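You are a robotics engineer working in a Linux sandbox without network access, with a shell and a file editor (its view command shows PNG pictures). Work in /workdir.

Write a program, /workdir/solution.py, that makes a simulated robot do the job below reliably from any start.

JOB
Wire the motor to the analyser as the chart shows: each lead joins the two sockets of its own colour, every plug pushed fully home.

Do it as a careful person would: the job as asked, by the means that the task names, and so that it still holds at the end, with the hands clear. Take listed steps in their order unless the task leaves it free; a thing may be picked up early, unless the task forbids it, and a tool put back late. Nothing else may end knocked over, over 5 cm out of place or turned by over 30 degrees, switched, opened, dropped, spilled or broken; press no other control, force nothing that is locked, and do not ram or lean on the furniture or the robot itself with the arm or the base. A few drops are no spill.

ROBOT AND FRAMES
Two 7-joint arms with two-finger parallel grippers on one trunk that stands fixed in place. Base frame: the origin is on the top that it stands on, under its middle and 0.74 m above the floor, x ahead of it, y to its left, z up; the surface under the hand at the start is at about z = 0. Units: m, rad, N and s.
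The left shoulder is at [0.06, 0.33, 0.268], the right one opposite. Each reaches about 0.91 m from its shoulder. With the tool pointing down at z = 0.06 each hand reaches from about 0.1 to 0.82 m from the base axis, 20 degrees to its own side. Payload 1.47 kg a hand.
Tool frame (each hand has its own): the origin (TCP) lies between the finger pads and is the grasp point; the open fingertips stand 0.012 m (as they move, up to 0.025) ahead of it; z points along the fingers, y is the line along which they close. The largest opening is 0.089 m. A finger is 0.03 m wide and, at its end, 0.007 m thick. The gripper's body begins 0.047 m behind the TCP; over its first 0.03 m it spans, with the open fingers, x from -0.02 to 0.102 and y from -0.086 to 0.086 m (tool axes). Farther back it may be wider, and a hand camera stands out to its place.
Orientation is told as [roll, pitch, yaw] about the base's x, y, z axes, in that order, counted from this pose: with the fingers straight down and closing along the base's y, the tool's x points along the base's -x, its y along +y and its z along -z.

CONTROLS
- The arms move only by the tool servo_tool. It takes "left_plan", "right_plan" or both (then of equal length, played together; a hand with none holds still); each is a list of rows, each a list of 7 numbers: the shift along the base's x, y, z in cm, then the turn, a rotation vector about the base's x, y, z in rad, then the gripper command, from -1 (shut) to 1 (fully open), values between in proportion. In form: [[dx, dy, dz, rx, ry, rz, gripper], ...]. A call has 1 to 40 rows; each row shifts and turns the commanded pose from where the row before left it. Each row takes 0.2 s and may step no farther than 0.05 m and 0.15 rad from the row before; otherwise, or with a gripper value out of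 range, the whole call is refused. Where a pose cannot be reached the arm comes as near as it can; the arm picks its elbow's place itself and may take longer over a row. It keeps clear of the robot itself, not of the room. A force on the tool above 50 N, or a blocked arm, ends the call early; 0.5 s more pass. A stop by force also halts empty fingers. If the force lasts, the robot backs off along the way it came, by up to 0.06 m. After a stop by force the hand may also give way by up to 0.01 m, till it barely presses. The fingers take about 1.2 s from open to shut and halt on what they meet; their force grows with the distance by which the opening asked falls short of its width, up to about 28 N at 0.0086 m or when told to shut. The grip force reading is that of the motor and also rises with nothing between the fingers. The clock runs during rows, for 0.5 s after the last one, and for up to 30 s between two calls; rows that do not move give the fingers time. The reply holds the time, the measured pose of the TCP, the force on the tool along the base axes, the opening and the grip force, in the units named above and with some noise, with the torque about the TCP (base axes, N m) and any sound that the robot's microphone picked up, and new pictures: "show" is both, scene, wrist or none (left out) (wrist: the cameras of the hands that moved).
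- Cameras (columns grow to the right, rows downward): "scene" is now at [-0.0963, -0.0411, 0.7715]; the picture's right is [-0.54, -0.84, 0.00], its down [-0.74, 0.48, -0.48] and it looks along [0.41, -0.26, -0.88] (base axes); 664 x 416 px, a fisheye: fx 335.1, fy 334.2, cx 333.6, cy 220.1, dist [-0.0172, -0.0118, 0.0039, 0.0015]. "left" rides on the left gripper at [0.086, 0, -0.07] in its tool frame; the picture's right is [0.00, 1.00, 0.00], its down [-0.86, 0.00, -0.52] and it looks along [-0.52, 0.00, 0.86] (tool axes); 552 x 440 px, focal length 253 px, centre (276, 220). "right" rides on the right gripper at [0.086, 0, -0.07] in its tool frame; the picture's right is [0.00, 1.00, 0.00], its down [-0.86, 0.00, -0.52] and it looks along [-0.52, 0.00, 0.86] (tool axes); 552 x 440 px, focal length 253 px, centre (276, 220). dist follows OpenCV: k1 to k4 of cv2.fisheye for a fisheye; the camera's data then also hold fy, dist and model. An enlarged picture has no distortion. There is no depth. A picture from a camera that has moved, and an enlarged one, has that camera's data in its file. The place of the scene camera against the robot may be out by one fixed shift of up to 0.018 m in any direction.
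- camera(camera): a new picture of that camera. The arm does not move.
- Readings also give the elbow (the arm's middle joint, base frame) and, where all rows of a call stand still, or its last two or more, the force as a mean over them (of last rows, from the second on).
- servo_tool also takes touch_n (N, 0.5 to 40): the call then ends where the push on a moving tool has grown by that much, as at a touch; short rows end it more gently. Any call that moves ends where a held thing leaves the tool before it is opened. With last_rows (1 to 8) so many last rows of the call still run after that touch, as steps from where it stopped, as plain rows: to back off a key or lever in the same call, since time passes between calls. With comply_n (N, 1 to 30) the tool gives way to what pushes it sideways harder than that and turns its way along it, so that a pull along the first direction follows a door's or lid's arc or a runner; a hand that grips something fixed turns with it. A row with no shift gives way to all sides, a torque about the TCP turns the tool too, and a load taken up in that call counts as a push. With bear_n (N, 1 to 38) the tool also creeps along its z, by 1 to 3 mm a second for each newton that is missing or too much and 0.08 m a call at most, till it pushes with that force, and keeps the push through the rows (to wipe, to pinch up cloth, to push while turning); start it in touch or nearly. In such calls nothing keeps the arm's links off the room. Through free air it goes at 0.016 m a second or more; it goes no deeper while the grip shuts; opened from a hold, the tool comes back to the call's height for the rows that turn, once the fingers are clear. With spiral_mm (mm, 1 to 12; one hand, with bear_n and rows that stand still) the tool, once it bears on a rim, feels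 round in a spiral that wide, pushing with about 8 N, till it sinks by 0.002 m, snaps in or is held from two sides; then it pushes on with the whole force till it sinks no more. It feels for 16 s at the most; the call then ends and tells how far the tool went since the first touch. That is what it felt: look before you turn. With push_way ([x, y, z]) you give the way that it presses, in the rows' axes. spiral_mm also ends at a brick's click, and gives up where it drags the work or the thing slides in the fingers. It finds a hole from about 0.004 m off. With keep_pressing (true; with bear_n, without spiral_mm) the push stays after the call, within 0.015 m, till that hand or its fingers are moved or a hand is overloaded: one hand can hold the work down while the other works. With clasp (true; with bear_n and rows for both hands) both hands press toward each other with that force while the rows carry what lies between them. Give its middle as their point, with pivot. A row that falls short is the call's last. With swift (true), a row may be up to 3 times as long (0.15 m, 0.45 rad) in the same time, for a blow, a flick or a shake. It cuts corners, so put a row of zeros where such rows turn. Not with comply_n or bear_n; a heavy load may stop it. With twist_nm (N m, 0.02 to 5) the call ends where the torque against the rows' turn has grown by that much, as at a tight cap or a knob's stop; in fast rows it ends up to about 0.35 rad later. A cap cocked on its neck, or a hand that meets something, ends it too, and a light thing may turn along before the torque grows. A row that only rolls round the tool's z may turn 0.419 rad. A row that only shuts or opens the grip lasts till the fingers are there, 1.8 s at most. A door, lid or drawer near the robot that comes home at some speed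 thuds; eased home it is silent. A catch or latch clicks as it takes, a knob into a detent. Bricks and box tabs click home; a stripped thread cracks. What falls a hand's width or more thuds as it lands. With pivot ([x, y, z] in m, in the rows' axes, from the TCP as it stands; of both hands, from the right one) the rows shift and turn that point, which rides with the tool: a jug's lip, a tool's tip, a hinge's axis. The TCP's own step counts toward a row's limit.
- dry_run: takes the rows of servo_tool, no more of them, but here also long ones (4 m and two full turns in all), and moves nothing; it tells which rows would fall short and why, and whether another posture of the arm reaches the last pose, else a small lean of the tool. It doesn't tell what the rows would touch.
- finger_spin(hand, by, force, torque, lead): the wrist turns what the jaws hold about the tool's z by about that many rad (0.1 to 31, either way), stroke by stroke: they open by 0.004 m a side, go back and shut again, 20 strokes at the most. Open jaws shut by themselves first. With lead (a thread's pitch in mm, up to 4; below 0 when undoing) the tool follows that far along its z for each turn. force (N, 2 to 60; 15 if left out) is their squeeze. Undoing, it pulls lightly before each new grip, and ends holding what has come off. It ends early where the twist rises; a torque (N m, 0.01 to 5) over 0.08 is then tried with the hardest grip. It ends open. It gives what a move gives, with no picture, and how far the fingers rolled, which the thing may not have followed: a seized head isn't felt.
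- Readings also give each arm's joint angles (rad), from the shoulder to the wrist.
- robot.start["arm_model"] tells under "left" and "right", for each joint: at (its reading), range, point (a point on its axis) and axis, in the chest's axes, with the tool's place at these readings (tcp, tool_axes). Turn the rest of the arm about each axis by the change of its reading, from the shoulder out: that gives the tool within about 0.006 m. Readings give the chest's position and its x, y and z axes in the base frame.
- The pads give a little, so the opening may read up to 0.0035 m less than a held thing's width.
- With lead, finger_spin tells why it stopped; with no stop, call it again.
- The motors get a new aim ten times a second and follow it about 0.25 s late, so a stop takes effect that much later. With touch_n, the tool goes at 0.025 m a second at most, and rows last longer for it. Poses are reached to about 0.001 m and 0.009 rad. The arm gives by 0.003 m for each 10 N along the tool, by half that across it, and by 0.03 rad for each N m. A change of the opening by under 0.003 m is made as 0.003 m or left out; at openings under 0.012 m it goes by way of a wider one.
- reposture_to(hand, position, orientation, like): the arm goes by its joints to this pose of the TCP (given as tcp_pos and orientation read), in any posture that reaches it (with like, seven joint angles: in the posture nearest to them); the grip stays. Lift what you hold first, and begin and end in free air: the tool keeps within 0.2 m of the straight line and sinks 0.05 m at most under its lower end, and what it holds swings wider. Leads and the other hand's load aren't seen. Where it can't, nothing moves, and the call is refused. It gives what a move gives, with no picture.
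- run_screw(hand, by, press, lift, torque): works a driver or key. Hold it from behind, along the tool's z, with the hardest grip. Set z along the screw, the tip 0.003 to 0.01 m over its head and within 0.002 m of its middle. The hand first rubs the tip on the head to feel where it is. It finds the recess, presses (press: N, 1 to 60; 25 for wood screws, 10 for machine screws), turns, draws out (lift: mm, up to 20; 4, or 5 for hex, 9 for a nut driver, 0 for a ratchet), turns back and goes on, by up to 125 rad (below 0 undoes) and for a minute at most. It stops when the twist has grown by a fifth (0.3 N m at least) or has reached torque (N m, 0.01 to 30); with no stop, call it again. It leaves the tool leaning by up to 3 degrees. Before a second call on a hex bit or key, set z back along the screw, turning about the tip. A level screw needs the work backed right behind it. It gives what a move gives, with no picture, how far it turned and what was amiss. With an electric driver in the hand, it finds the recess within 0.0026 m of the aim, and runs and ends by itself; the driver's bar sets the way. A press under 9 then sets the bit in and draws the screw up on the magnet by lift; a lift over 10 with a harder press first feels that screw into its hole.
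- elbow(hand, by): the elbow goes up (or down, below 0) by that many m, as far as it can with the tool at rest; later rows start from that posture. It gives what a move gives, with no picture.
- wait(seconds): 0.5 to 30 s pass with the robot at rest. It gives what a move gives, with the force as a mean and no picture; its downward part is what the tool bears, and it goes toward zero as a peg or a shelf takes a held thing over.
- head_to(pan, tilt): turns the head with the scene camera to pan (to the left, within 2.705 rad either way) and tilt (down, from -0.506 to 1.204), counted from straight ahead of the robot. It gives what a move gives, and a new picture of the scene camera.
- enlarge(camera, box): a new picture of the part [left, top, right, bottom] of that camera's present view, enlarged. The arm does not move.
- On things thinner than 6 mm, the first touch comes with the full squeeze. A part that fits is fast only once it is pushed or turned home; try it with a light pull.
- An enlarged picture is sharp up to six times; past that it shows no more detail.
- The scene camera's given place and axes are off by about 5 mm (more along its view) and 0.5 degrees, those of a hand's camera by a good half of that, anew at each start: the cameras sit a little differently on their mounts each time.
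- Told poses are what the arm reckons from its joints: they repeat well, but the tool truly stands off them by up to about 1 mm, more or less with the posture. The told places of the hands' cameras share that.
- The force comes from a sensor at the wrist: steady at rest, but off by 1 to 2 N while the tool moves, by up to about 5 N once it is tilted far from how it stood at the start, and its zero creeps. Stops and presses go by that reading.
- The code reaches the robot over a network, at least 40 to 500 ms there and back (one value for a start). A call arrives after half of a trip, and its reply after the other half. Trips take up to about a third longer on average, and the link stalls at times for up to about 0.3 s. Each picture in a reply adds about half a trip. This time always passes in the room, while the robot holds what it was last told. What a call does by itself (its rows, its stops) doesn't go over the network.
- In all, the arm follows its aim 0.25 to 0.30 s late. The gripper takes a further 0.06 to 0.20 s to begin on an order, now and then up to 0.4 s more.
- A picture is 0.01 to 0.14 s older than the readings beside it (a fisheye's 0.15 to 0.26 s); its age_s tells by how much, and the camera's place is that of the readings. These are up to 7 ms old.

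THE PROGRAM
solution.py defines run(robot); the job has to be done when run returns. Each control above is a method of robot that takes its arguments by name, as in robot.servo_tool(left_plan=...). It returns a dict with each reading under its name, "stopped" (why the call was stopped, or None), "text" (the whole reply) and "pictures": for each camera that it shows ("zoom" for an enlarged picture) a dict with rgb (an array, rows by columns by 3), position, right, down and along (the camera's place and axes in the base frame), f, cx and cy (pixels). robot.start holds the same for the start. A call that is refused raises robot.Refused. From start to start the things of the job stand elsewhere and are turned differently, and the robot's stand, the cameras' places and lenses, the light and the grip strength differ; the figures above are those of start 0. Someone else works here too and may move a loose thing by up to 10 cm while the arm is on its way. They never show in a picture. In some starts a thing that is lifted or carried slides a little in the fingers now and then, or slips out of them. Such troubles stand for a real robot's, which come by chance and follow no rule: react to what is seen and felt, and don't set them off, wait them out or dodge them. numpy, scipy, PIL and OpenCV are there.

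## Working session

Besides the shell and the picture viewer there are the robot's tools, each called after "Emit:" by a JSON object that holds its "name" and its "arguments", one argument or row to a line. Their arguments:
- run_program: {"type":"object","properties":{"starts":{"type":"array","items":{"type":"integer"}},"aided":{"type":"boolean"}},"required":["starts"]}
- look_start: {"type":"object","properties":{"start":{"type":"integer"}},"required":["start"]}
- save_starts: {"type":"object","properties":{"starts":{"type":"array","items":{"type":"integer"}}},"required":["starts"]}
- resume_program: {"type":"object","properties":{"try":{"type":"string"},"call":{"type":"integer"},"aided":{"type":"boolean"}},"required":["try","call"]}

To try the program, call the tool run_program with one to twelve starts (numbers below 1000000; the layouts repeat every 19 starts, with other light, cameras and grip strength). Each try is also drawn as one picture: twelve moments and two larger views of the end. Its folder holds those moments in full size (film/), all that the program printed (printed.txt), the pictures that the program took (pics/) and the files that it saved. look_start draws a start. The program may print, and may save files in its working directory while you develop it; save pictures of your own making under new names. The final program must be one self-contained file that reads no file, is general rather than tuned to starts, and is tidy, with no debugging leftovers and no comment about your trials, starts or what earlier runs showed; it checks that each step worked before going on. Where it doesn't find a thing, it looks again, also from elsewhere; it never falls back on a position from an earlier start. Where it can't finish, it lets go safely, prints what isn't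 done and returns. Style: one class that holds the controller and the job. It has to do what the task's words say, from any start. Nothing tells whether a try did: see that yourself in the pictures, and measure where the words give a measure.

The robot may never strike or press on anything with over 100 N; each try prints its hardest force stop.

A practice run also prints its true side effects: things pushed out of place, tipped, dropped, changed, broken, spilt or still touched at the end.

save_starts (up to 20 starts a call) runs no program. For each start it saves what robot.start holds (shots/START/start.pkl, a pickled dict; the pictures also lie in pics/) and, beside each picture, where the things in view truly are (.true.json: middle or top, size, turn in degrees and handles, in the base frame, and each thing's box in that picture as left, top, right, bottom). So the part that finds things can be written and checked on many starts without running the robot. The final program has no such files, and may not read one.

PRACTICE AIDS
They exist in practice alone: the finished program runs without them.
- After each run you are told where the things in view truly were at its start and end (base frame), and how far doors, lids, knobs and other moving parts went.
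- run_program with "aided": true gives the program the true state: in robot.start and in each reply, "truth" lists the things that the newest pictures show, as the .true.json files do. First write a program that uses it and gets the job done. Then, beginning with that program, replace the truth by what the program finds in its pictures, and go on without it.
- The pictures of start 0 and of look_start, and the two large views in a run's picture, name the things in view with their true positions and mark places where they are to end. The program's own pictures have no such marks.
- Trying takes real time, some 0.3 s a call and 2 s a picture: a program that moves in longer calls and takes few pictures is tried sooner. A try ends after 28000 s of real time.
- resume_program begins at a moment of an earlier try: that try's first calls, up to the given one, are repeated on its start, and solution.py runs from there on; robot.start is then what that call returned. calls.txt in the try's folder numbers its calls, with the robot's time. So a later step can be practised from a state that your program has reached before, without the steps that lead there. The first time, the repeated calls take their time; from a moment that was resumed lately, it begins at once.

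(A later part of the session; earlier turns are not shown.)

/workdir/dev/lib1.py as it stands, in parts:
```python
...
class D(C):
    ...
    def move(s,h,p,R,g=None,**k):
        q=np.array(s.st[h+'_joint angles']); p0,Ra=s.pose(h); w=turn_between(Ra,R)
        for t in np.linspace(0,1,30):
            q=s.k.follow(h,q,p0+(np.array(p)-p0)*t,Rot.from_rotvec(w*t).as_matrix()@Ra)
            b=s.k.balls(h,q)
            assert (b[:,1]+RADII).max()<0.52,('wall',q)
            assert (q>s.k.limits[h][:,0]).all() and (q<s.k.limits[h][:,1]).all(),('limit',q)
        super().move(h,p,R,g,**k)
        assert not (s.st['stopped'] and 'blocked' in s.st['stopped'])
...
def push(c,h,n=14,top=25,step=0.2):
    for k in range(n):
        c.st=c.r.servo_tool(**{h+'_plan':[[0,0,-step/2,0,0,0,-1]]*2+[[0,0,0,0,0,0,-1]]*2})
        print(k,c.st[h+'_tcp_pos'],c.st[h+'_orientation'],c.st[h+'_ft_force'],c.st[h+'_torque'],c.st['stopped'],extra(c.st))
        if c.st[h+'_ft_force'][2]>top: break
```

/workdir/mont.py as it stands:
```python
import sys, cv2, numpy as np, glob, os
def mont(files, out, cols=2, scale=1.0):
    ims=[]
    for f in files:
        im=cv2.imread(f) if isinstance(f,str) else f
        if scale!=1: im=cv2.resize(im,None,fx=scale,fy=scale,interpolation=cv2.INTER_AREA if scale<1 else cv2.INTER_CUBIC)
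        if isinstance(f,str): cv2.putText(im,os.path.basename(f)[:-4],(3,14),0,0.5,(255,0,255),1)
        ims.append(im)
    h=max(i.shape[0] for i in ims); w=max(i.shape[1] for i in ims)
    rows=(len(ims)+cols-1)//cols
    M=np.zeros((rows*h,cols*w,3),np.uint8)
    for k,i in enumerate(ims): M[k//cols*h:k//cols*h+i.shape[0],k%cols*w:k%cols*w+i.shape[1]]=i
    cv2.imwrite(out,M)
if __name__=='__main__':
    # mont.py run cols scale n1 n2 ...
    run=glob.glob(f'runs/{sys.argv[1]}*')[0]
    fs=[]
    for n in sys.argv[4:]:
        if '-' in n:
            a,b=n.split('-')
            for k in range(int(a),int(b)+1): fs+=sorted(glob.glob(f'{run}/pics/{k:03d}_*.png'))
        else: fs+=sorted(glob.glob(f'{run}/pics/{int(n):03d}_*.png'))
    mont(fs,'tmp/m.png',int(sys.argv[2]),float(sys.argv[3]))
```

View /workdir/tmp/m.png

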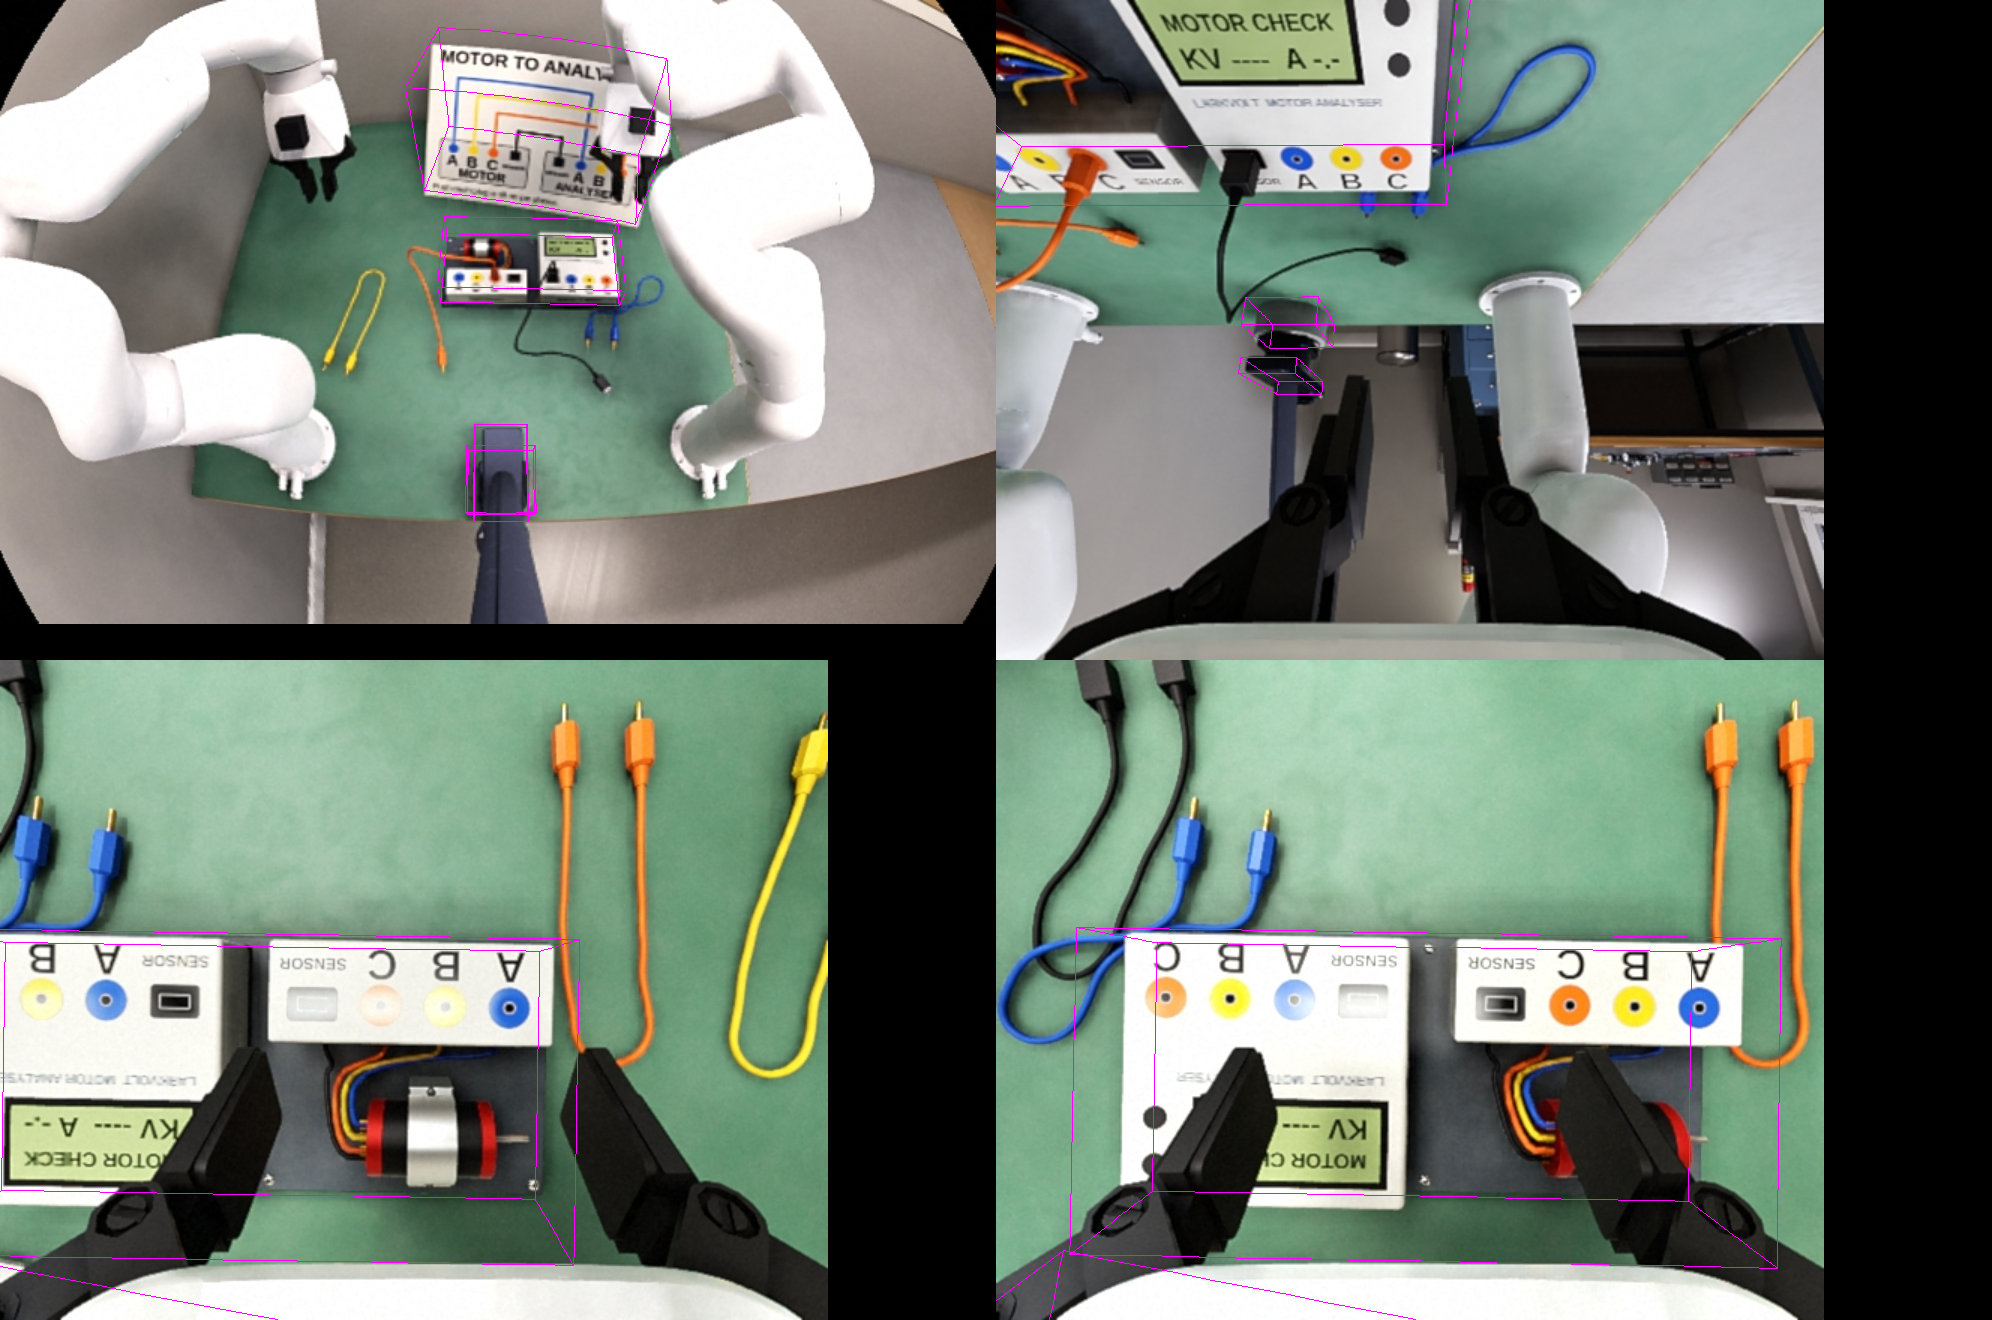

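```bash
mkdir -p /workdir/dev/parts; cd /workdir/dev/parts; cat > 00_head.py <<'E'
"""Wires the motor to the analyser: every lead into the two sockets of its colour."""
import cv2
import numpy as np
from scipy.optimize import least_squares
from scipy.spatial.transform import Rotation

HANDS = ("left", "right")
UP = np.array([0.0, 0.0, 1.0])

# The arm at zero angles, from its shoulder.
MIRROR = {"left": -1.0, "right": 1.0}
ELBOW = np.array([0.0525, 0.0, 0.293])
WRIST = np.array([-0.025, 0.0, 0.6355])
TCP = np.array([-0.101, 0.0, 0.8823])
JOINT_POINTS = np.array([[0, 0, 0], [0, 0, 0], [0, 0, 0], ELBOW, WRIST, WRIST, TCP])
TOOL_AT_ZERO = np.diag([-1.0, -1.0, 1.0])
TOOL_DOWN = np.diag([-1.0, 1.0, -1.0])
PARKED = np.array([0.0, -0.6, 0.0, 2.0, 0.0, 1.7, -1.5])

# Balls that fill the links (link, x, y, z, radius) and the gripper's body (tool x, y, z, radius).
LINK_BALLS = np.array([
    [0, 0, 0, -0.245, 0.065], [0, 0, 0, -0.19, 0.052], [0, 0, 0, -0.14, 0.052],
    [1, 0, 0, -0.08, 0.054], [1, 0, 0, 0, 0.056], [1, 0, 0.05, 0, 0.052],
    [2, 0, 0.09, 0, 0.055], [2, 0, 0.09, 0.06, 0.052], [2, 0, 0.085, 0.125, 0.055],
    [2, 0, 0.01, 0.135, 0.054], [2, 0, 0, 0.19, 0.05],
    [3, 0.015, 0, 0.24, 0.052], [3, 0.0525, 0, 0.293, 0.054],
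    [4, 0.0525, -0.075, 0.293, 0.052], [4, 0.015, -0.075, 0.345, 0.05],
    [4, -0.025, -0.07, 0.395, 0.052], [4, -0.025, -0.01, 0.41, 0.048],
    [5, -0.025, 0, 0.47, 0.044], [5, -0.025, -0.01, 0.52, 0.046],
    [5, -0.025, -0.045, 0.575, 0.04], [5, -0.025, -0.055, 0.6355, 0.044],
    [6, -0.025, 0, 0.6355, 0.046], [6, -0.101, 0, 0.62, 0.046],
    [6, -0.09, 0, 0.665, 0.048], [6, -0.101, 0, 0.71, 0.043]])
HAND_BALLS = np.array([
    [0, 0.018, -0.135, 0.039], [0, -0.018, -0.135, 0.039], [0, 0.022, -0.1, 0.036], [0, -0.022, -0.1, 0.036],
    [0, 0.024, -0.068, 0.033], [0, -0.024, -0.068, 0.033], [0, 0.05, -0.165, 0.012], [0, -0.05, -0.165, 0.012],
    [-0.046, 0, -0.095, 0.018], [-0.046, 0, -0.11, 0.018], [0.093, 0, -0.082, 0.021], [0.06, 0, -0.105, 0.014],
    [0, 0.055, -0.045, 0.014], [0, -0.055, -0.045, 0.014], [0, 0.03, -0.028, 0.016], [0, -0.03, -0.028, 0.016]])
BALL_LINK = np.r_[LINK_BALLS[:, 0].astype(int), np.full(len(HAND_BALLS), 7)]
BALL_RADIUS = np.r_[LINK_BALLS[:, 4], HAND_BALLS[:, 3]]
BALL_MARGIN = np.where(BALL_LINK < 7, 0.02, 0.006)
SELF_PAIRS = np.nonzero((BALL_LINK[:, None] <= 2) & (BALL_LINK[None, :] >= 5))

# The gripper: full opening, and the middles of the pads' round tip corners (tool x, z).
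FULL_WIDTH = 0.0888
PAD_CORNERS = np.array([[-0.011, 0.0, 0.021], [0.011, 0.0, 0.021]])
PAD_ROUNDING = 0.004
CAMERA_PLACE = np.array([0.086, 0.0, -0.07])

E
cat > 10_geometry.py <<'E'

def unit(v):
    v = np.asarray(v, float)
    return v / np.maximum(np.linalg.norm(v, axis=-1, keepdims=True), 1e-12)


def about(axis, angle):
    """Rotation matrices about the x, y or z axis (0, 1, 2), for any array of angles."""
    angle = np.asarray(angle, float)
    out = np.zeros(angle.shape + (3, 3))
    i, j = (axis + 1) % 3, (axis + 2) % 3
    out[..., axis, axis] = 1
    out[..., i, i] = out[..., j, j] = np.cos(angle)
    out[..., j, i] = np.sin(angle)
    out[..., i, j] = -out[..., j, i]
    return out


def apply(R, v):
    return (R @ np.asarray(v, float)[..., None])[..., 0]


def turned(vector):
    return Rotation.from_rotvec(vector).as_matrix()


def turn_between(a, b):
    return Rotation.from_matrix(b @ a.T).as_rotvec()


def wrapped(angle):
    return (angle + np.pi) % (2 * np.pi) - np.pi


def heading(v):
    return np.arctan2(v[1], v[0])


def tool_axes(yaw, lean):
    """Fingers leaning toward the camera's side, which faces the robot at yaw 0."""
    return about(2, yaw) @ about(1, lean) @ TOOL_DOWN


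def box(low, high, origin=(0, 0, 0), axes=np.eye(3)):
    low, high = np.array(low, float), np.array(high, float)
    return origin + axes @ (low + high) / 2, axes, (high - low) / 2


def box_gap(points, boxes):
    """Signed distance from each point to the nearest box."""
    gap = np.full(points.shape[:-1], np.inf)
    for centre, axes, half in boxes:
        out = np.abs((points - centre) @ axes) - half
        gap = np.minimum(gap, np.sqrt((np.maximum(out, 0) ** 2).sum(-1)) + np.minimum(out.max(-1), 0))
    return gap


def steps(poses, shift, turn):
    """The straight way through the poses in short steps, without the first pose."""
    out = []
    for (p0, R0), (p1, R1) in zip(poses, poses[1:]):
        w = turn_between(R0, R1)
        n = int(np.ceil(max(np.linalg.norm(p1 - p0) / shift, np.linalg.norm(w) / turn, 1e-6)))
        out += [(p0 + (p1 - p0) * t, turned(w * t) @ R0) for t in np.arange(1, n + 1) / n]
    return out

E
cat > 30_arm.py <<'E'

    # ------------------------------------------------------------------ arm model

    def frames(self, hand, q):
        q = np.asarray(q, float)
        R = np.broadcast_to(np.eye(3), q.shape[:-1] + (3, 3))
        t = np.broadcast_to(self.shoulder[hand], q.shape[:-1] + (3,))
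        Rs, ts = [R], [t]
        for i, point in enumerate(JOINT_POINTS):
            after = R @ (about(1, q[..., i]) if i % 2 else about(2, MIRROR[hand] * q[..., i]))
            t = t + (R - after) @ point
            R = after
            Rs.append(R)
            ts.append(t)
        return np.stack(Rs, -3), np.stack(ts, -2)

    def forward(self, hand, q):
        R, t = self.frames(hand, q)
        return R[..., 7, :, :] @ TCP + t[..., 7, :], R[..., 7, :, :] @ TOOL_AT_ZERO

    def balls(self, hand, q):
        R, t = self.frames(hand, q)
        local = np.vstack([LINK_BALLS[:, 1:4] * [1, MIRROR[hand], 1], TCP + HAND_BALLS[:, :3] @ TOOL_AT_ZERO])
        return apply(R[..., BALL_LINK, :, :], local) + t[..., BALL_LINK, :]

    def postures(self, hand, p, R, step=0.06):
        """All sets of joint angles that reach a pose, sampled along the last joint."""
        s = MIRROR[hand]
        low, high = self.limits[hand].T
        q7 = np.tile(np.arange(low[6], high[6], step), 4)
        branch, flip = np.repeat([[1, -1, 1, -1], [1, 1, -1, -1]], len(q7) // 4, axis=1)
        R6 = R @ TOOL_AT_ZERO @ about(2, -s * q7)
        reach = p + R6 @ (WRIST - TCP) - self.shoulder[hand]
        fore = WRIST - ELBOW
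        a, b = np.linalg.norm(ELBOW), np.linalg.norm(fore)
        with np.errstate(invalid="ignore", divide="ignore"):
            q4 = np.arccos(((reach ** 2).sum(1) - a * a - b * b) / (2 * a * b))
            q4 += np.arctan2(ELBOW[0], ELBOW[2]) - np.arctan2(fore[0], fore[2])
            R4 = about(1, q4)
            u0, u = unit(ELBOW + R4 @ fore), unit(reach)
            cos = (R4[:, :, 2] * u0).sum(1)
            n0 = unit(R4[:, :, 2] - cos[:, None] * u0)
            along = (R6[:, :, 1] * u).sum(1)
            across = unit(R6[:, :, 1] - along[:, None] * u)
            c = -cos * along / np.sqrt((1 - cos ** 2) * (1 - along ** 2))
            n = c[:, None] * across + (branch * np.sqrt(1 - c * c))[:, None] * np.cross(u, across)
        R3 = np.stack([u, n, np.cross(u, n)], -1) @ np.stack([u0, n0, np.cross(u0, n0)], -2)
        rest = np.swapaxes(R3 @ R4, 1, 2) @ R6
        q = np.column_stack([
            s * np.arctan2(flip * R3[:, 1, 2], flip * R3[:, 0, 2]), flip * np.arccos(np.clip(R3[:, 2, 2], -1, 1)),
            s * np.arctan2(flip * R3[:, 2, 1], -flip * R3[:, 2, 0]), q4,
            s * np.arctan2(-rest[:, 0, 1], rest[:, 1, 1]), np.arctan2(-rest[:, 2, 0], rest[:, 2, 2]), q7])
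        return q[((q > low) & (q < high)).all(1)]

    def follow(self, hand, q, p, R):
        """The least joint motion from the postures q to a near pose, as the robot's servo makes it."""
        for _ in range(2):
            Rs, ts = self.frames(hand, q)
            tcp = Rs[..., 7, :, :] @ TCP + ts[..., 7, :]
            axes = np.stack([Rs[..., i, :, 1] if i % 2 else MIRROR[hand] * Rs[..., i, :, 2] for i in range(7)], -2)
            points = apply(Rs[..., :7, :, :], JOINT_POINTS) + ts[..., :7, :]
            Jt = np.concatenate([np.cross(axes, tcp[..., None, :] - points), axes], -1)
            D = R @ np.swapaxes(Rs[..., 7, :, :] @ TOOL_AT_ZERO, -1, -2)
            turn = (D - np.swapaxes(D, -1, -2))[..., [2, 0, 1], [1, 2, 0]] / 2
            miss = np.concatenate([p - tcp, turn], -1)[..., None]
            q = q + (Jt @ np.linalg.solve(np.swapaxes(Jt, -1, -2) @ Jt + 1e-5 * np.eye(6), miss))[..., 0]
        return q

    def obstacles(self):
        posts = [box((-0.007, -0.009, 0), (0.007, 0.009, 0.04), *self.socket_pose(name)) for name in self.plugged]
        rig = [box(low, high, *self.rig) for low, high in RIG_BOXES] if self.rig else []
        return self.room + rig + posts

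    def clearance(self, hand, q, floor=0.0):
        """Room to spare in postures q (m): to the world, the other arm, the arm itself and the joints' ends."""
        balls = self.balls(hand, q)
        moving = BALL_LINK >= 2
        centres, reach = balls[..., moving, :], (BALL_RADIUS + BALL_MARGIN)[moving]
        other = HANDS[hand == "left"]
        others = self.balls(other, self.joints(other))
        apart = (centres ** 2).sum(-1)[..., None] - 2 * centres @ others.T + (others ** 2).sum(-1)
        gap = np.minimum(box_gap(centres, self.obstacles()), (np.sqrt(apart) - BALL_RADIUS - 0.02).min(-1))
        gap = np.minimum(gap, centres[..., 2] - floor * (BALL_LINK[moving] >= 5))
        i, j = SELF_PAIRS
        own = np.linalg.norm(balls[..., i, :] - balls[..., j, :], axis=-1) - BALL_RADIUS[i] - BALL_RADIUS[j] - 0.01
        low, high = self.limits[hand].T
        ends = 0.15 * (np.minimum(q - low, high - q).min(-1) - 0.04)
        return np.minimum(np.minimum((gap - reach).min(-1), own.min(-1)), ends)

    def trace(self, hand, q, poses):
        """Plays a way of the tool from the postures q. Gives the postures at its end and the least clearance."""
        q = np.array(q, float, ndmin=2)
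        least = self.clearance(hand, q)
        for p, R in steps(poses, 0.035, 0.2):
            live = np.flatnonzero(least > -0.03)
            if not len(live):
                break
            after = self.follow(hand, q[live], p, R)
            smooth = 0.2 * (0.55 - np.abs(after - q[live]).max(-1))
            least[live] = np.minimum(least[live], np.minimum(smooth, self.clearance(hand, after)))
            q[live] = after
        return q, least

    def free_air(self, hand, q):
        """Clearance of an empty hand that has to stay above the cords."""
        p, R = self.forward(hand, q)
        tips = p + 0.005 * R[..., 2]
        fingers = np.minimum(box_gap(tips, self.obstacles()) - 0.045, tips[..., 2] - 0.02 - CORD_HEIGHT)
        return np.minimum(self.clearance(hand, q, CORD_HEIGHT - 0.02), fingers)

    def route(self, hand, start, goal):
        """Postures to pass on a free way by the joints, or None."""
        t = np.linspace(0, 1, 16)[:, None, None]
        need = min(0.005, *(self.free_air(hand, np.array([start, goal])) - 0.004))
        if self.free_air(hand, start + 0.5 * np.r_[t, t + 1] * (goal - start)).min() >= need:
            return [goal]
        rng = np.random.default_rng(0)
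        for spread in (0.25, 0.5, 0.9):
            share = rng.uniform(0, 0.7, (80, 1))
            vias = (1 - share) * (start + goal) / 2 + share * PARKED + rng.normal(0, spread, (80, 7))
            vias = vias[self.free_air(hand, vias) > 0.015]
            for end in (start, goal):
                vias = vias[self.free_air(hand, end + t * (vias - end)).min(0) >= need]
            if len(vias):
                length = np.abs(vias - start).max(1) + np.abs(vias - goal).max(1)
                return [vias[length.argmin()], goal]
        return None

    # ------------------------------------------------------------------ moving

    def joints(self, hand):
        return np.array(self.now[hand + "_joint angles"])

    def pose(self, hand):
        turn = Rotation.from_euler("xyz", self.now[hand + "_orientation"]).as_matrix()
        return np.array(self.now[hand + "_tcp_pos"]), turn @ TOOL_DOWN

    def force(self, hand):
        return np.array(self.now[hand + "_ft_force"])

    def width(self, hand):
        return self.now[hand + "_width"]

    def play(self, hand, rows, **options):
        """Runs rows of shift (m) and turn. Returns why they were stopped, if they were."""
        grip = float(np.clip(2 * self.opening[hand] / FULL_WIDTH - 1, -1, 1))
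        rows = [[float(x) for x in (*np.multiply(row[:3], 100), *row[3:], grip)] for row in rows]
        for first in range(0, len(rows), 40):
            self.now = self.robot.servo_tool(**{hand + "_plan": rows[first:first + 40]}, **options)
            self.snapped |= "snap" in self.now["text"]
            if self.now["stopped"]:
                break
        return self.now["stopped"]

    def glide(self, hand, *poses, pace=0.03, touch=None):
        """Moves the tool through the poses if its way is free. Tells whether it met something, when it feels."""
        poses = [self.pose(hand), *poses]
        at_start = self.clearance(hand, self.joints(hand))
        if self.trace(hand, self.joints(hand), poses)[1][0] < min(-0.005, at_start - 0.002):
            raise RuntimeError("the arm's way is not free")
        way = poses[:1] + steps(poses, pace, min(0.14, 8 * pace))
        rows = [np.r_[p1 - p0, turn_between(R0, R1)] for (p0, R0), (p1, R1) in zip(way, way[1:])]
        stopped = self.play(hand, rows, **({"touch_n": touch} if touch else {}))
        if stopped and touch and "as much as was asked" in stopped:
            return True
        if stopped:
            raise RuntimeError(stopped)
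        if np.linalg.norm(self.pose(hand)[0] - poses[-1][0]) > 0.012:
            raise RuntimeError("the arm fell short")
        return False

    def shift(self, hand, by, **options):
        p, R = self.pose(hand)
        return self.glide(hand, (p + by, R), **options)

    def set_opening(self, hand, width):
        self.opening[hand] = width
        self.play(hand, [np.zeros(6)] * 2)

    def travel(self, hand, goal):
        """Takes the empty hand to a posture through free air."""
        way = self.route(hand, self.joints(hand), goal)
        if way is None:
            raise RuntimeError("no free way for the arm")
        for end in way:
            start = self.joints(hand)
            t = np.linspace(0, 1, 13)[:, None]
            tips = self.forward(hand, start + t * (end - start))[0]
            bow = np.linalg.norm(tips - tips[0] - t * (tips[-1] - tips[0]), axis=1).max()
            sag = min(tips[0, 2], tips[-1, 2]) - tips[:, 2].min()
            parts = int(np.ceil(np.sqrt(max(bow / 0.15, sag / 0.035, 1e-6))))
            for q in np.linspace(start, end, parts + 1)[1:]:
                p, R = self.forward(hand, q)
                angles = Rotation.from_matrix(R @ TOOL_DOWN).as_euler("xyz")
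                self.now = self.robot.reposture_to(
                    hand=hand, position=p.tolist(), orientation=angles.tolist(), like=q.tolist())
                if self.now["stopped"]:
                    raise RuntimeError(self.now["stopped"])

    def park(self, hand):
        if np.abs(self.joints(hand) - PARKED)[:6].max() > 0.1:
            self.travel(hand, np.r_[PARKED[:6], np.clip(self.joints(hand)[6], -2.6, 2.6)])

    def easiest(self, hand, postures, spare):
        """How good postures are: roomy first, then near to where the arm is."""
        away = np.abs(postures - self.joints(hand))
        return np.minimum(spare, 0.03) - 0.004 * away[:, :6].max(1) - 0.001 * away.sum(1)

    def go_to(self, hand, p, R):
        postures = self.postures(hand, p, R)
        spare = self.free_air(hand, postures)
        if not (spare > 0).any():
            return False
        postures, spare = postures[spare > 0], spare[spare > 0]
        self.travel(hand, postures[self.easiest(hand, postures, spare).argmax()])
        return True
E
cat > 05_things.py <<'E'
# The camera post between the arms.
POST_BOXES = [((-0.05, -0.05, 0), (0.045, 0.05, 0.05)), ((-0.1, -0.035, 0.05), (0.068, 0.035, 0.115)),
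              ((-0.16, -0.035, 0.1), (0.02, 0.035, 0.9))]
CORD_HEIGHT = 0.16

# The rig, from the middle of its foot: x away from the socket row, y toward the motor.
FACE = 0.044
ROW = -0.037
SOCKET_PLACES = {"motor": (0.1253, 0.0955, 0.0652, 0.0325), "analyser": (-0.064, -0.094, -0.124, -0.0321)}
RIG_BOXES = [((-0.072, -0.155, 0), (0.072, 0.155, 0.008)), ((-0.063, -0.146, 0), (0.06, 0.146, FACE)),
             ((0.005, 0.05, 0), (0.06, 0.15, 0.053))]

E
cat > 20_class.py <<'E'

class Wiring:
    def __init__(self, robot):
        self.robot = robot
        self.now = robot.start
        model = robot.start["arm_model"]
        self.shoulder = {h: np.add(robot.start["chest position"], model[h]["point"][0]) for h in HANDS}
        self.limits = {h: np.array(model[h]["range"]) for h in HANDS}
        self.opening = {h: FULL_WIDTH for h in HANDS}
        self.snapped = False
        self.room = [box(low, high) for low, high in POST_BOXES]
        self.rig = None
        self.sockets = {}
        self.plugged = []

    def socket_pose(self, name):
        origin, axes = self.rig
        return origin + axes @ (ROW, self.sockets[name], FACE), axes
E
cd /workdir; cat > build.sh <<'E'
#!/bin/sh
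cat /workdir/dev/parts/*.py > /workdir/dev/job.py
E
chmod +x build.sh; ./build.sh; python3 - <<'E'
import sys,pickle,json,time,types; sys.path.insert(0,'dev')
from job import *
np.set_printoptions(precision=3,suppress=True,linewidth=200)
for s in range(19):
    st=pickle.load(open(f'shots/{s}/start.pkl','rb')); w=Wiring(types.SimpleNamespace(start=st))
    t=time.time(); out=[]
    for h in HANDS:
        q=w.joints(h); g=np.r_[PARKED[:6],q[6]]
        r=w.route(h,q,g); Q=np.linspace(q,g,20); b=w.balls(h,Q); p=w.forward(h,Q)[0]
        out+=[len(r),round((np.abs(b[...,1])+BALL_RADIUS).max(),3),round((np.abs(b[0,:,1])+BALL_RADIUS).max(),3),round((p[:,0]-p[0,0]).max(),3),round((p[:,2]-p[0,2]).min(),3)]
    print(s,np.array(out),round(time.time()-t,3))
print(w.forward('left',PARKED))
E
```

```text
0 [1.    0.466 0.432 0.    0.    1.    0.541 0.541 0.011 0.   ] 0.031
1 [1.    0.526 0.524 0.013 0.    1.    0.584 0.584 0.    0.   ] 0.015
2 [1.    0.52  0.516 0.012 0.    1.    0.554 0.548 0.001 0.   ] 0.017
3 [1.    0.494 0.491 0.    0.    1.    0.495 0.486 0.014 0.   ] 0.014
4 [1.    0.511 0.502 0.012 0.    1.    0.576 0.576 0.013 0.   ] 0.018
5 [1.    0.515 0.515 0.    0.    1.    0.52  0.517 0.01  0.   ] 0.007
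6 [1.    0.461 0.401 0.005 0.    1.    0.582 0.582 0.    0.   ] 0.008
7 [1.    0.579 0.578 0.001 0.    1.    0.491 0.477 0.014 0.   ] 0.007
8 [1.    0.49  0.473 0.016 0.    1.    0.547 0.547 0.01  0.   ] 0.007
9 [1.    0.537 0.537 0.013 0.    1.    0.558 0.558 0.011 0.   ] 0.006
10 [1.    0.48  0.455 0.018 0.    1.    0.578 0.578 0.    0.   ] 0.007
11 [1.    0.518 0.514 0.01  0.    1.    0.587 0.587 0.001 0.   ] 0.013
12 [1.    0.506 0.493 0.016 0.    1.    0.596 0.596 0.    0.   ] 0.032
13 [1.    0.483 0.465 0.    0.    1.    0.591 0.591 0.    0.   ] 0.027
14 [1.    0.525 0.523 0.01  0.    1.    0.564 0.561 0.001 0.   ] 0.016
15 [1.    0.489 0.476 0.013 0.    1.    0.608 0.608 0.    0.   ] 0.013
16 [1.    0.567 0.567 0.012 0.    1.    0.579 0.574 0.    0.   ] 0.01
17 [1.    0.477 0.459 0.015 0.    1.    0.543 0.543 0.01  0.   ] 0.02
18 [1.    0.544 0.54  0.    0.    1.    0.531 0.51  0.    0.   ] 0.024
(array([0.348, 0.33 , 0.431]), array([[ 0.071, -0.997,  0.042],
       [-0.997, -0.071,  0.   ],
       [ 0.003, -0.041, -0.999]]))
```

```bash
cd /workdir/dev/parts; cat > 12_views.py <<'E'

def project(view, points):
    x, y, z = np.moveaxis((points - view["position"]) @ view["axes"], -1, 0)
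    if view.get("model") == "fisheye":
        r = np.maximum(np.hypot(x, y), 1e-9)
        angle = np.arctan2(r, z)
        scale = angle * np.polyval(np.r_[view["dist"][::-1], 1], angle ** 2) / r
    else:
        scale = 1 / np.maximum(z, 1e-6)
    return np.stack([view["f"] * x * scale + view["cx"], view.get("fy", view["f"]) * y * scale + view["cy"]], -1)


def corrected(view, error):
    """The view with its camera shifted and turned on its mount."""
    mount = view["mount"]
    return dict(view, position=view["position"] + mount @ error[:3], axes=turned(mount @ error[3:]) @ view["axes"])


def sample(view, points, image=None):
    """What the picture shows at points of the room; NaN outside the picture."""
    uv = (project(view, points) - 0.5).astype(np.float32).reshape(-1, points.shape[-2], 2)
    image = view["image"] if image is None else image
    out = cv2.remap(image, np.clip(uv, -9, 9999), None, cv2.INTER_LINEAR, borderValue=(np.nan,) * 3)
    return out.reshape(points.shape[:-1] + image.shape[2:])

E
cat > 40_look.py <<'E'

    # ------------------------------------------------------------------ pictures

    def as_view(self, camera, picture):
        view = dict(picture, camera=camera, position=np.array(picture["position"]),
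                    axes=np.column_stack([picture["right"], picture["down"], picture["along"]]),
                    image=np.float32(picture["rgb"]) / 255, mount=np.eye(3))
        if camera in HANDS:
            view["tcp"], view["mount"] = self.pose(camera)
            view["width"] = self.width(camera)
        return corrected(view, self.mount_error[camera])

    def see(self, camera):
        self.now = self.robot.camera(camera=camera)
        view = self.as_view(camera, self.now["pictures"][camera])
        self.last_view[camera] = view
        return view

    def zoom(self, camera, target, size):
        """An enlarged view that spans `size` metres round a point."""
        whole = self.last_view[camera]
        if camera in HANDS:
            p, R = self.pose(camera)
            target = whole["tcp"] + whole["mount"] @ R.T @ (target - p)
        limit = np.array(whole["image"].shape[1::-1])
        side = np.clip(size * whole["f"] / np.linalg.norm(target - whole["position"]), limit[0] / 6, limit[1])
        span = np.array([side, side * limit[1] / limit[0] if camera in HANDS else side])
        corner = np.clip(project(whole, target) - span / 2, 0, limit - span)
        self.now = self.robot.enlarge(camera=camera, box=[int(x) for x in (*corner, *(corner + span))])
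        return self.as_view(camera, self.now["pictures"]["zoom"])

    def look_from(self, hand, target, yaw, distance=0.3):
        """Brings the hand's camera over a point, with the fingers down and out of its sight."""
        R = tool_axes(yaw, 0)
        return self.go_to(hand, target - R @ (CAMERA_PLACE + distance * unit((-0.42, 0, 1))), R)
E
python3 - <<'E'
s=open('20_class.py').read()
s=s.replace("""        self.room =""","""        self.mount_error = {camera: np.zeros(6) for camera in (*HANDS, "scene")}
        self.last_view = {camera: self.as_view(camera, robot.start["pictures"][camera]) for camera in HANDS}
        self.room =""")
open('20_class.py','w').write(s)
E
cd /workdir; ./build.sh; cat > solution.py <<'E'
import sys,pickle,time; sys.path.insert(0,'/workdir/dev')
from job import *
class Dev(Wiring):
    log=[]
    def keep(s,tag,v):
        s.log.append((tag,{k:x for k,x in v.items() if k!='image'})); return v
def run(robot):
    w=Dev(robot); t0=time.time()
    for h in HANDS:
        ym=(w.balls('left',w.joints('left'))[:,1]+BALL_RADIUS).max()
        w.room=w.room[:3]+[box((-1,max(ym,0.47)+0.025,-1),(2,2,2))]
        w.park(h)
    w.now=robot.head_to(pan=0,tilt=1.15)
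    w.last_view['scene']=w.keep('scene',w.as_view('scene',w.now['pictures']['scene']))
    T=w.now['truth']; w.log.append(('truth',T))
    for y in (0.22,-0.22): w.keep('half',w.zoom('scene',np.array([0.25,y,0]),0.5))
    rig=[t for t in T if t['name']=='motor test rig'][0]; ch=[t for t in T if t['name']=='wiring chart'][0]
    w.rig=(np.array(rig['centre'])*[1,1,0],about(2,np.radians(rig['yaw']+90)))
    A=about(2,np.radians(ch['yaw']+90)); foot=np.array(ch['centre'])*[1,1,0]-A[:,0]*0.0965
    w.room=w.room[:3]+[box((-1,0.51,-1),(2,2,2)),box((0.68,-2,-1),(2,2,2)),box((0,-0.21,0),(0.1,0.21,0.283),foot,A@about(1,0.36))]
    row=w.rig[0]+w.rig[1]@(ROW+0.01,0,FACE); yaw=heading(w.rig[1][:,0])
    for h in HANDS:
        n=0
        for dy in (0,MIRROR[h]*-np.pi/2,np.pi,MIRROR[h]*np.pi/2):
            if n==1 and dy==MIRROR[h]*-np.pi/2 and first==0: continue
            if n<2 and (w.look_from(h,row,yaw+dy,0.27) or w.look_from(h,row,yaw+dy,0.32)):
                w.keep('cal',w.see(h)); n+=1; first=dy; print(h,dy,w.now['t'],w.joints(h))
        w.park(h)
    pickle.dump(w.log,open('log.pkl','wb')); print(time.time()-t0)
E
```

```text
(no output)
```

Emit:
{"name": "run_program", "arguments": {
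  "starts": [20,21,22,23],
  "aided": true
}}

```text
start 20: the program crashed; ended at 7 s after 6 calls; force stops 0; side effects: none; picture: runs/013_start20/film.png
truly, at the start (base frame, m): blue phase lead middle [0.3, -0.241, 0.003]; blue phase plug middle [0.193, -0.224, 0.006], turned 92.0 degrees; blue phase plug middle [0.195, -0.266, 0.006], turned 92.0 degrees; yellow phase lead middle [0.217, 0.189, 0.008]; yellow phase plug middle [0.109, 0.165, 0.006], turned 123.0 degrees; yellow phase plug middle [0.132, 0.13, 0.006], turned 123.0 degrees; orange phase lead middle [0.308, 0.182, 0.003]; orange phase plug middle [0.206, 0.218, 0.006], turned 82.0 degrees; orange phase plug middle [0.2, 0.177, 0.006], turned 82.0 degrees; sensor lead middle [0.301, -0.387, 0.003]; sensor plug middle [0.204, -0.344, 0.006], turned 77.0 degrees; sensor plug middle [0.195, -0.385, 0.006], turned 77.0 degrees; wiring chart middle [0.56, -0.043, 0.133], turned -92.0 degrees; motor test rig middle [0.341, -0.043, 0.027], turned -89.0 degrees
truly, at the end (base frame, m): blue phase lead middle [0.3, -0.241, 0.003]; blue phase plug middle [0.193, -0.224, 0.006], turned 92.0 degrees; blue phase plug middle [0.195, -0.266, 0.006], turned 92.0 degrees; yellow phase lead middle [0.217, 0.189, 0.008]; yellow phase plug middle [0.109, 0.165, 0.006], turned 123.0 degrees; yellow phase plug middle [0.132, 0.13, 0.006], turned 123.0 degrees; orange phase lead middle [0.308, 0.182, 0.003]; orange phase plug middle [0.206, 0.218, 0.006], turned 82.0 degrees; orange phase plug middle [0.2, 0.177, 0.006], turned 82.0 degrees; sensor lead middle [0.301, -0.387, 0.003]; sensor plug middle [0.204, -0.344, 0.006], turned 77.0 degrees; sensor plug middle [0.195, -0.385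, 0.006], turned 77.0 degrees
Traceback (most recent call last):
  File "solution.py", line 17, in run
    rig=[t for t in T if t['name']=='motor test rig'][0]; ch=[t for t in T if t['name']=='wiring chart'][0]
        ~~~~~~~~~~~~~~~~~~~~~~~~~~~~~~~~~~~~~~~~~~~~~^^^
IndexError: list index out of range

start 21: the program crashed; ended at 8 s after 6 calls; force stops 0; side effects: none; picture: runs/013_start21/film.png
truly, at the start (base frame, m): blue phase lead middle [0.403, -0.207, 0.003]; blue phase plug middle [0.295, -0.226, 0.006], turned 115.0 degrees; blue phase plug middle [0.312, -0.264, 0.006], turned 115.0 degrees; yellow phase lead middle [0.296, 0.229, 0.003]; yellow phase plug middle [0.191, 0.257, 0.006], turned 86.0 degrees; yellow phase plug middle [0.188, 0.215, 0.006], turned 86.0 degrees; orange phase lead middle [0.28, 0.147, 0.003]; orange phase plug middle [0.175, 0.139, 0.006], turned 99.0 degrees; orange phase plug middle [0.182, 0.098, 0.006], turned 99.0 degrees; sensor lead middle [0.45, -0.344, 0.003]; sensor plug middle [0.357, -0.356, 0.006], turned 125.0 degrees; sensor plug middle [0.381, -0.39, 0.006], turned 125.0 degrees; wiring chart middle [0.595, -0.127, 0.133], turned -90.0 degrees; motor test rig middle [0.346, -0.025, 0.027], turned -81.0 degrees
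truly, at the end (base frame, m): blue phase lead middle [0.403, -0.207, 0.003]; blue phase plug middle [0.295, -0.226, 0.006], turned 115.0 degrees; blue phase plug middle [0.312, -0.264, 0.006], turned 115.0 degrees; yellow phase lead middle [0.296, 0.229, 0.003]; yellow phase plug middle [0.191, 0.257, 0.006], turned 86.0 degrees; yellow phase plug middle [0.188, 0.215, 0.006], turned 86.0 degrees; orange phase lead middle [0.28, 0.147, 0.003]; orange phase plug middle [0.175, 0.139, 0.006], turned 99.0 degrees; orange phase plug middle [0.182, 0.098, 0.006], turned 99.0 degrees; sensor lead middle [0.45, -0.344, 0.003]; sensor plug middle [0.357, -0.356, 0.006], turned 125.0 degrees; sensor plug middle [0.381, -0.39, 0.006], turned 125.0 degrees
Traceback (most recent call last):
  File "solution.py", line 17, in run
    rig=[t for t in T if t['name']=='motor test rig'][0]; ch=[t for t in T if t['name']=='wiring chart'][0]
        ~~~~~~~~~~~~~~~~~~~~~~~~~~~~~~~~~~~~~~~~~~~~~^^^
IndexError: list index out of range

start 22: the program crashed; ended at 8 s after 5 calls; force stops 0; side effects: none; picture: runs/013_start22/film.png
truly, at the start (base frame, m): blue phase lead middle [0.409, -0.269, 0.003]; blue phase plug middle [0.317, -0.213, 0.006], turned 69.0 degrees; blue phase plug middle [0.302, -0.252, 0.006], turned 69.0 degrees; yellow phase lead middle [0.446, 0.405, 0.003]; yellow phase plug middle [0.338, 0.412, 0.006], turned 98.0 degrees; yellow phase plug middle [0.343, 0.37, 0.006], turned 98.0 degrees; orange phase lead middle [0.383, 0.21, 0.02]; orange phase plug middle [0.346, 0.253, 0.006], turned 56.0 degrees; orange phase plug middle [0.323, 0.218, 0.006], turned 56.0 degrees; sensor lead middle [0.36, -0.365, 0.003]; sensor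 plug middle [0.275, -0.301, 0.006], turned 64.0 degrees; sensor plug middle [0.257, -0.339, 0.006], turned 64.0 degrees; wiring chart middle [0.531, 0.077, 0.133], turned -88.0 degrees; motor test rig middle [0.25, 0.013, 0.027], turned -91.0 degrees
truly, at the end (base frame, m): blue phase lead middle [0.409, -0.269, 0.003]; blue phase plug middle [0.317, -0.213, 0.006], turned 69.0 degrees; blue phase plug middle [0.302, -0.252, 0.006], turned 69.0 degrees; yellow phase lead middle [0.446, 0.405, 0.003]; yellow phase plug middle [0.338, 0.412, 0.006], turned 98.0 degrees; yellow phase plug middle [0.343, 0.37, 0.006], turned 98.0 degrees; orange phase lead middle [0.383, 0.21, 0.02]; orange phase plug middle [0.346, 0.253, 0.006], turned 56.0 degrees; orange phase plug middle [0.323, 0.218, 0.006], turned 56.0 degrees; sensor lead middle [0.36, -0.365, 0.003]; sensor plug middle [0.275, -0.301, 0.006], turned 64.0 degrees; sensor plug middle [0.257, -0.339, 0.006], turned 64.0 degrees
Traceback (most recent call last):
  File "solution.py", line 17, in run
    rig=[t for t in T if t['name']=='motor test rig'][0]; ch=[t for t in T if t['name']=='wiring chart'][0]
        ~~~~~~~~~~~~~~~~~~~~~~~~~~~~~~~~~~~~~~~~~~~~~^^^
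IndexError: list index out of range

start 23: the program crashed; ended at 7 s after 6 calls; force stops 0; side effects: none; picture: runs/013_start23/film.png
truly, at the start (base frame, m): blue phase lead middle [0.281, -0.201, 0.003]; blue phase plug middle [0.182, -0.167, 0.006], turned 118.0 degrees; blue phase plug middle [0.202, -0.204, 0.006], turned 118.0 degrees; yellow phase lead middle [0.276, 0.276, 0.003]; yellow phase plug middle [0.169, 0.26, 0.006], turned 109.0 degrees; yellow phase plug middle [0.183, 0.221, 0.006], turned 109.0 degrees; orange phase lead middle [0.375, 0.182, 0.003]; orange phase plug middle [0.268, 0.198, 0.006], turned 93.0 degrees; orange phase plug middle [0.27, 0.156, 0.006], turned 93.0 degrees; sensor lead middle [0.367, -0.327, 0.003]; sensor plug middle [0.268, -0.288, 0.006], turned 80.0 degrees; sensor plug middle [0.261, -0.33, 0.006], turned 80.0 degrees; wiring chart middle [0.63, -0.022, 0.133], turned -102.0 degrees; motor test rig middle [0.359, -0.044, 0.027], turned -73.0 degrees
truly, at the end (base frame, m): blue phase lead middle [0.281, -0.201, 0.003]; blue phase plug middle [0.182, -0.167, 0.006], turned 118.0 degrees; blue phase plug middle [0.202, -0.204, 0.006], turned 118.0 degrees; yellow phase lead middle [0.276, 0.276, 0.003]; yellow phase plug middle [0.169, 0.26, 0.006], turned 109.0 degrees; yellow phase plug middle [0.183, 0.221, 0.006], turned 109.0 degrees; orange phase lead middle [0.375, 0.182, 0.003]; orange phase plug middle [0.268, 0.198, 0.006], turned 93.0 degrees; sensor lead middle [0.367, -0.327, 0.003]; sensor plug middle [0.268, -0.288, 0.006], turned 80.0 degrees; sensor plug middle [0.261, -0.33, 0.006], turned 80.0 degrees
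Traceback (most recent call last):
  File "solution.py", line 17, in run
    rig=[t for t in T if t['name']=='motor test rig'][0]; ch=[t for t in T if t['name']=='wiring chart'][0]
        ~~~~~~~~~~~~~~~~~~~~~~~~~~~~~~~~~~~~~~~~~~~~~^^^
IndexError: list index out of range
```

```bash
ls /workdir/runs
```

```text
002_start0
003_start0
004_start0
005_start0
006_start0
006_start19
007_start19
008_start19
009_start19
010_start19
011_start19
012_start19
013_start20
013_start21
013_start22
013_start23
```

```bash
cd /workdir; python3 - <<'E'
from mont import mont
import glob
f=sorted(glob.glob('runs/013_start2[02]/pics/*.png')); f=[x for x in f if '000_' not in x]
mont(f,'tmp/m.png',3,0.9)
E
cat runs/013_start20/calls.txt
```

```text
1 1.6 s reposture_to
2 3.2 s reposture_to
3 5.5 s reposture_to
4 6.8 s head_to
5 7.0 s enlarge
6 7.2 s enlarge
```

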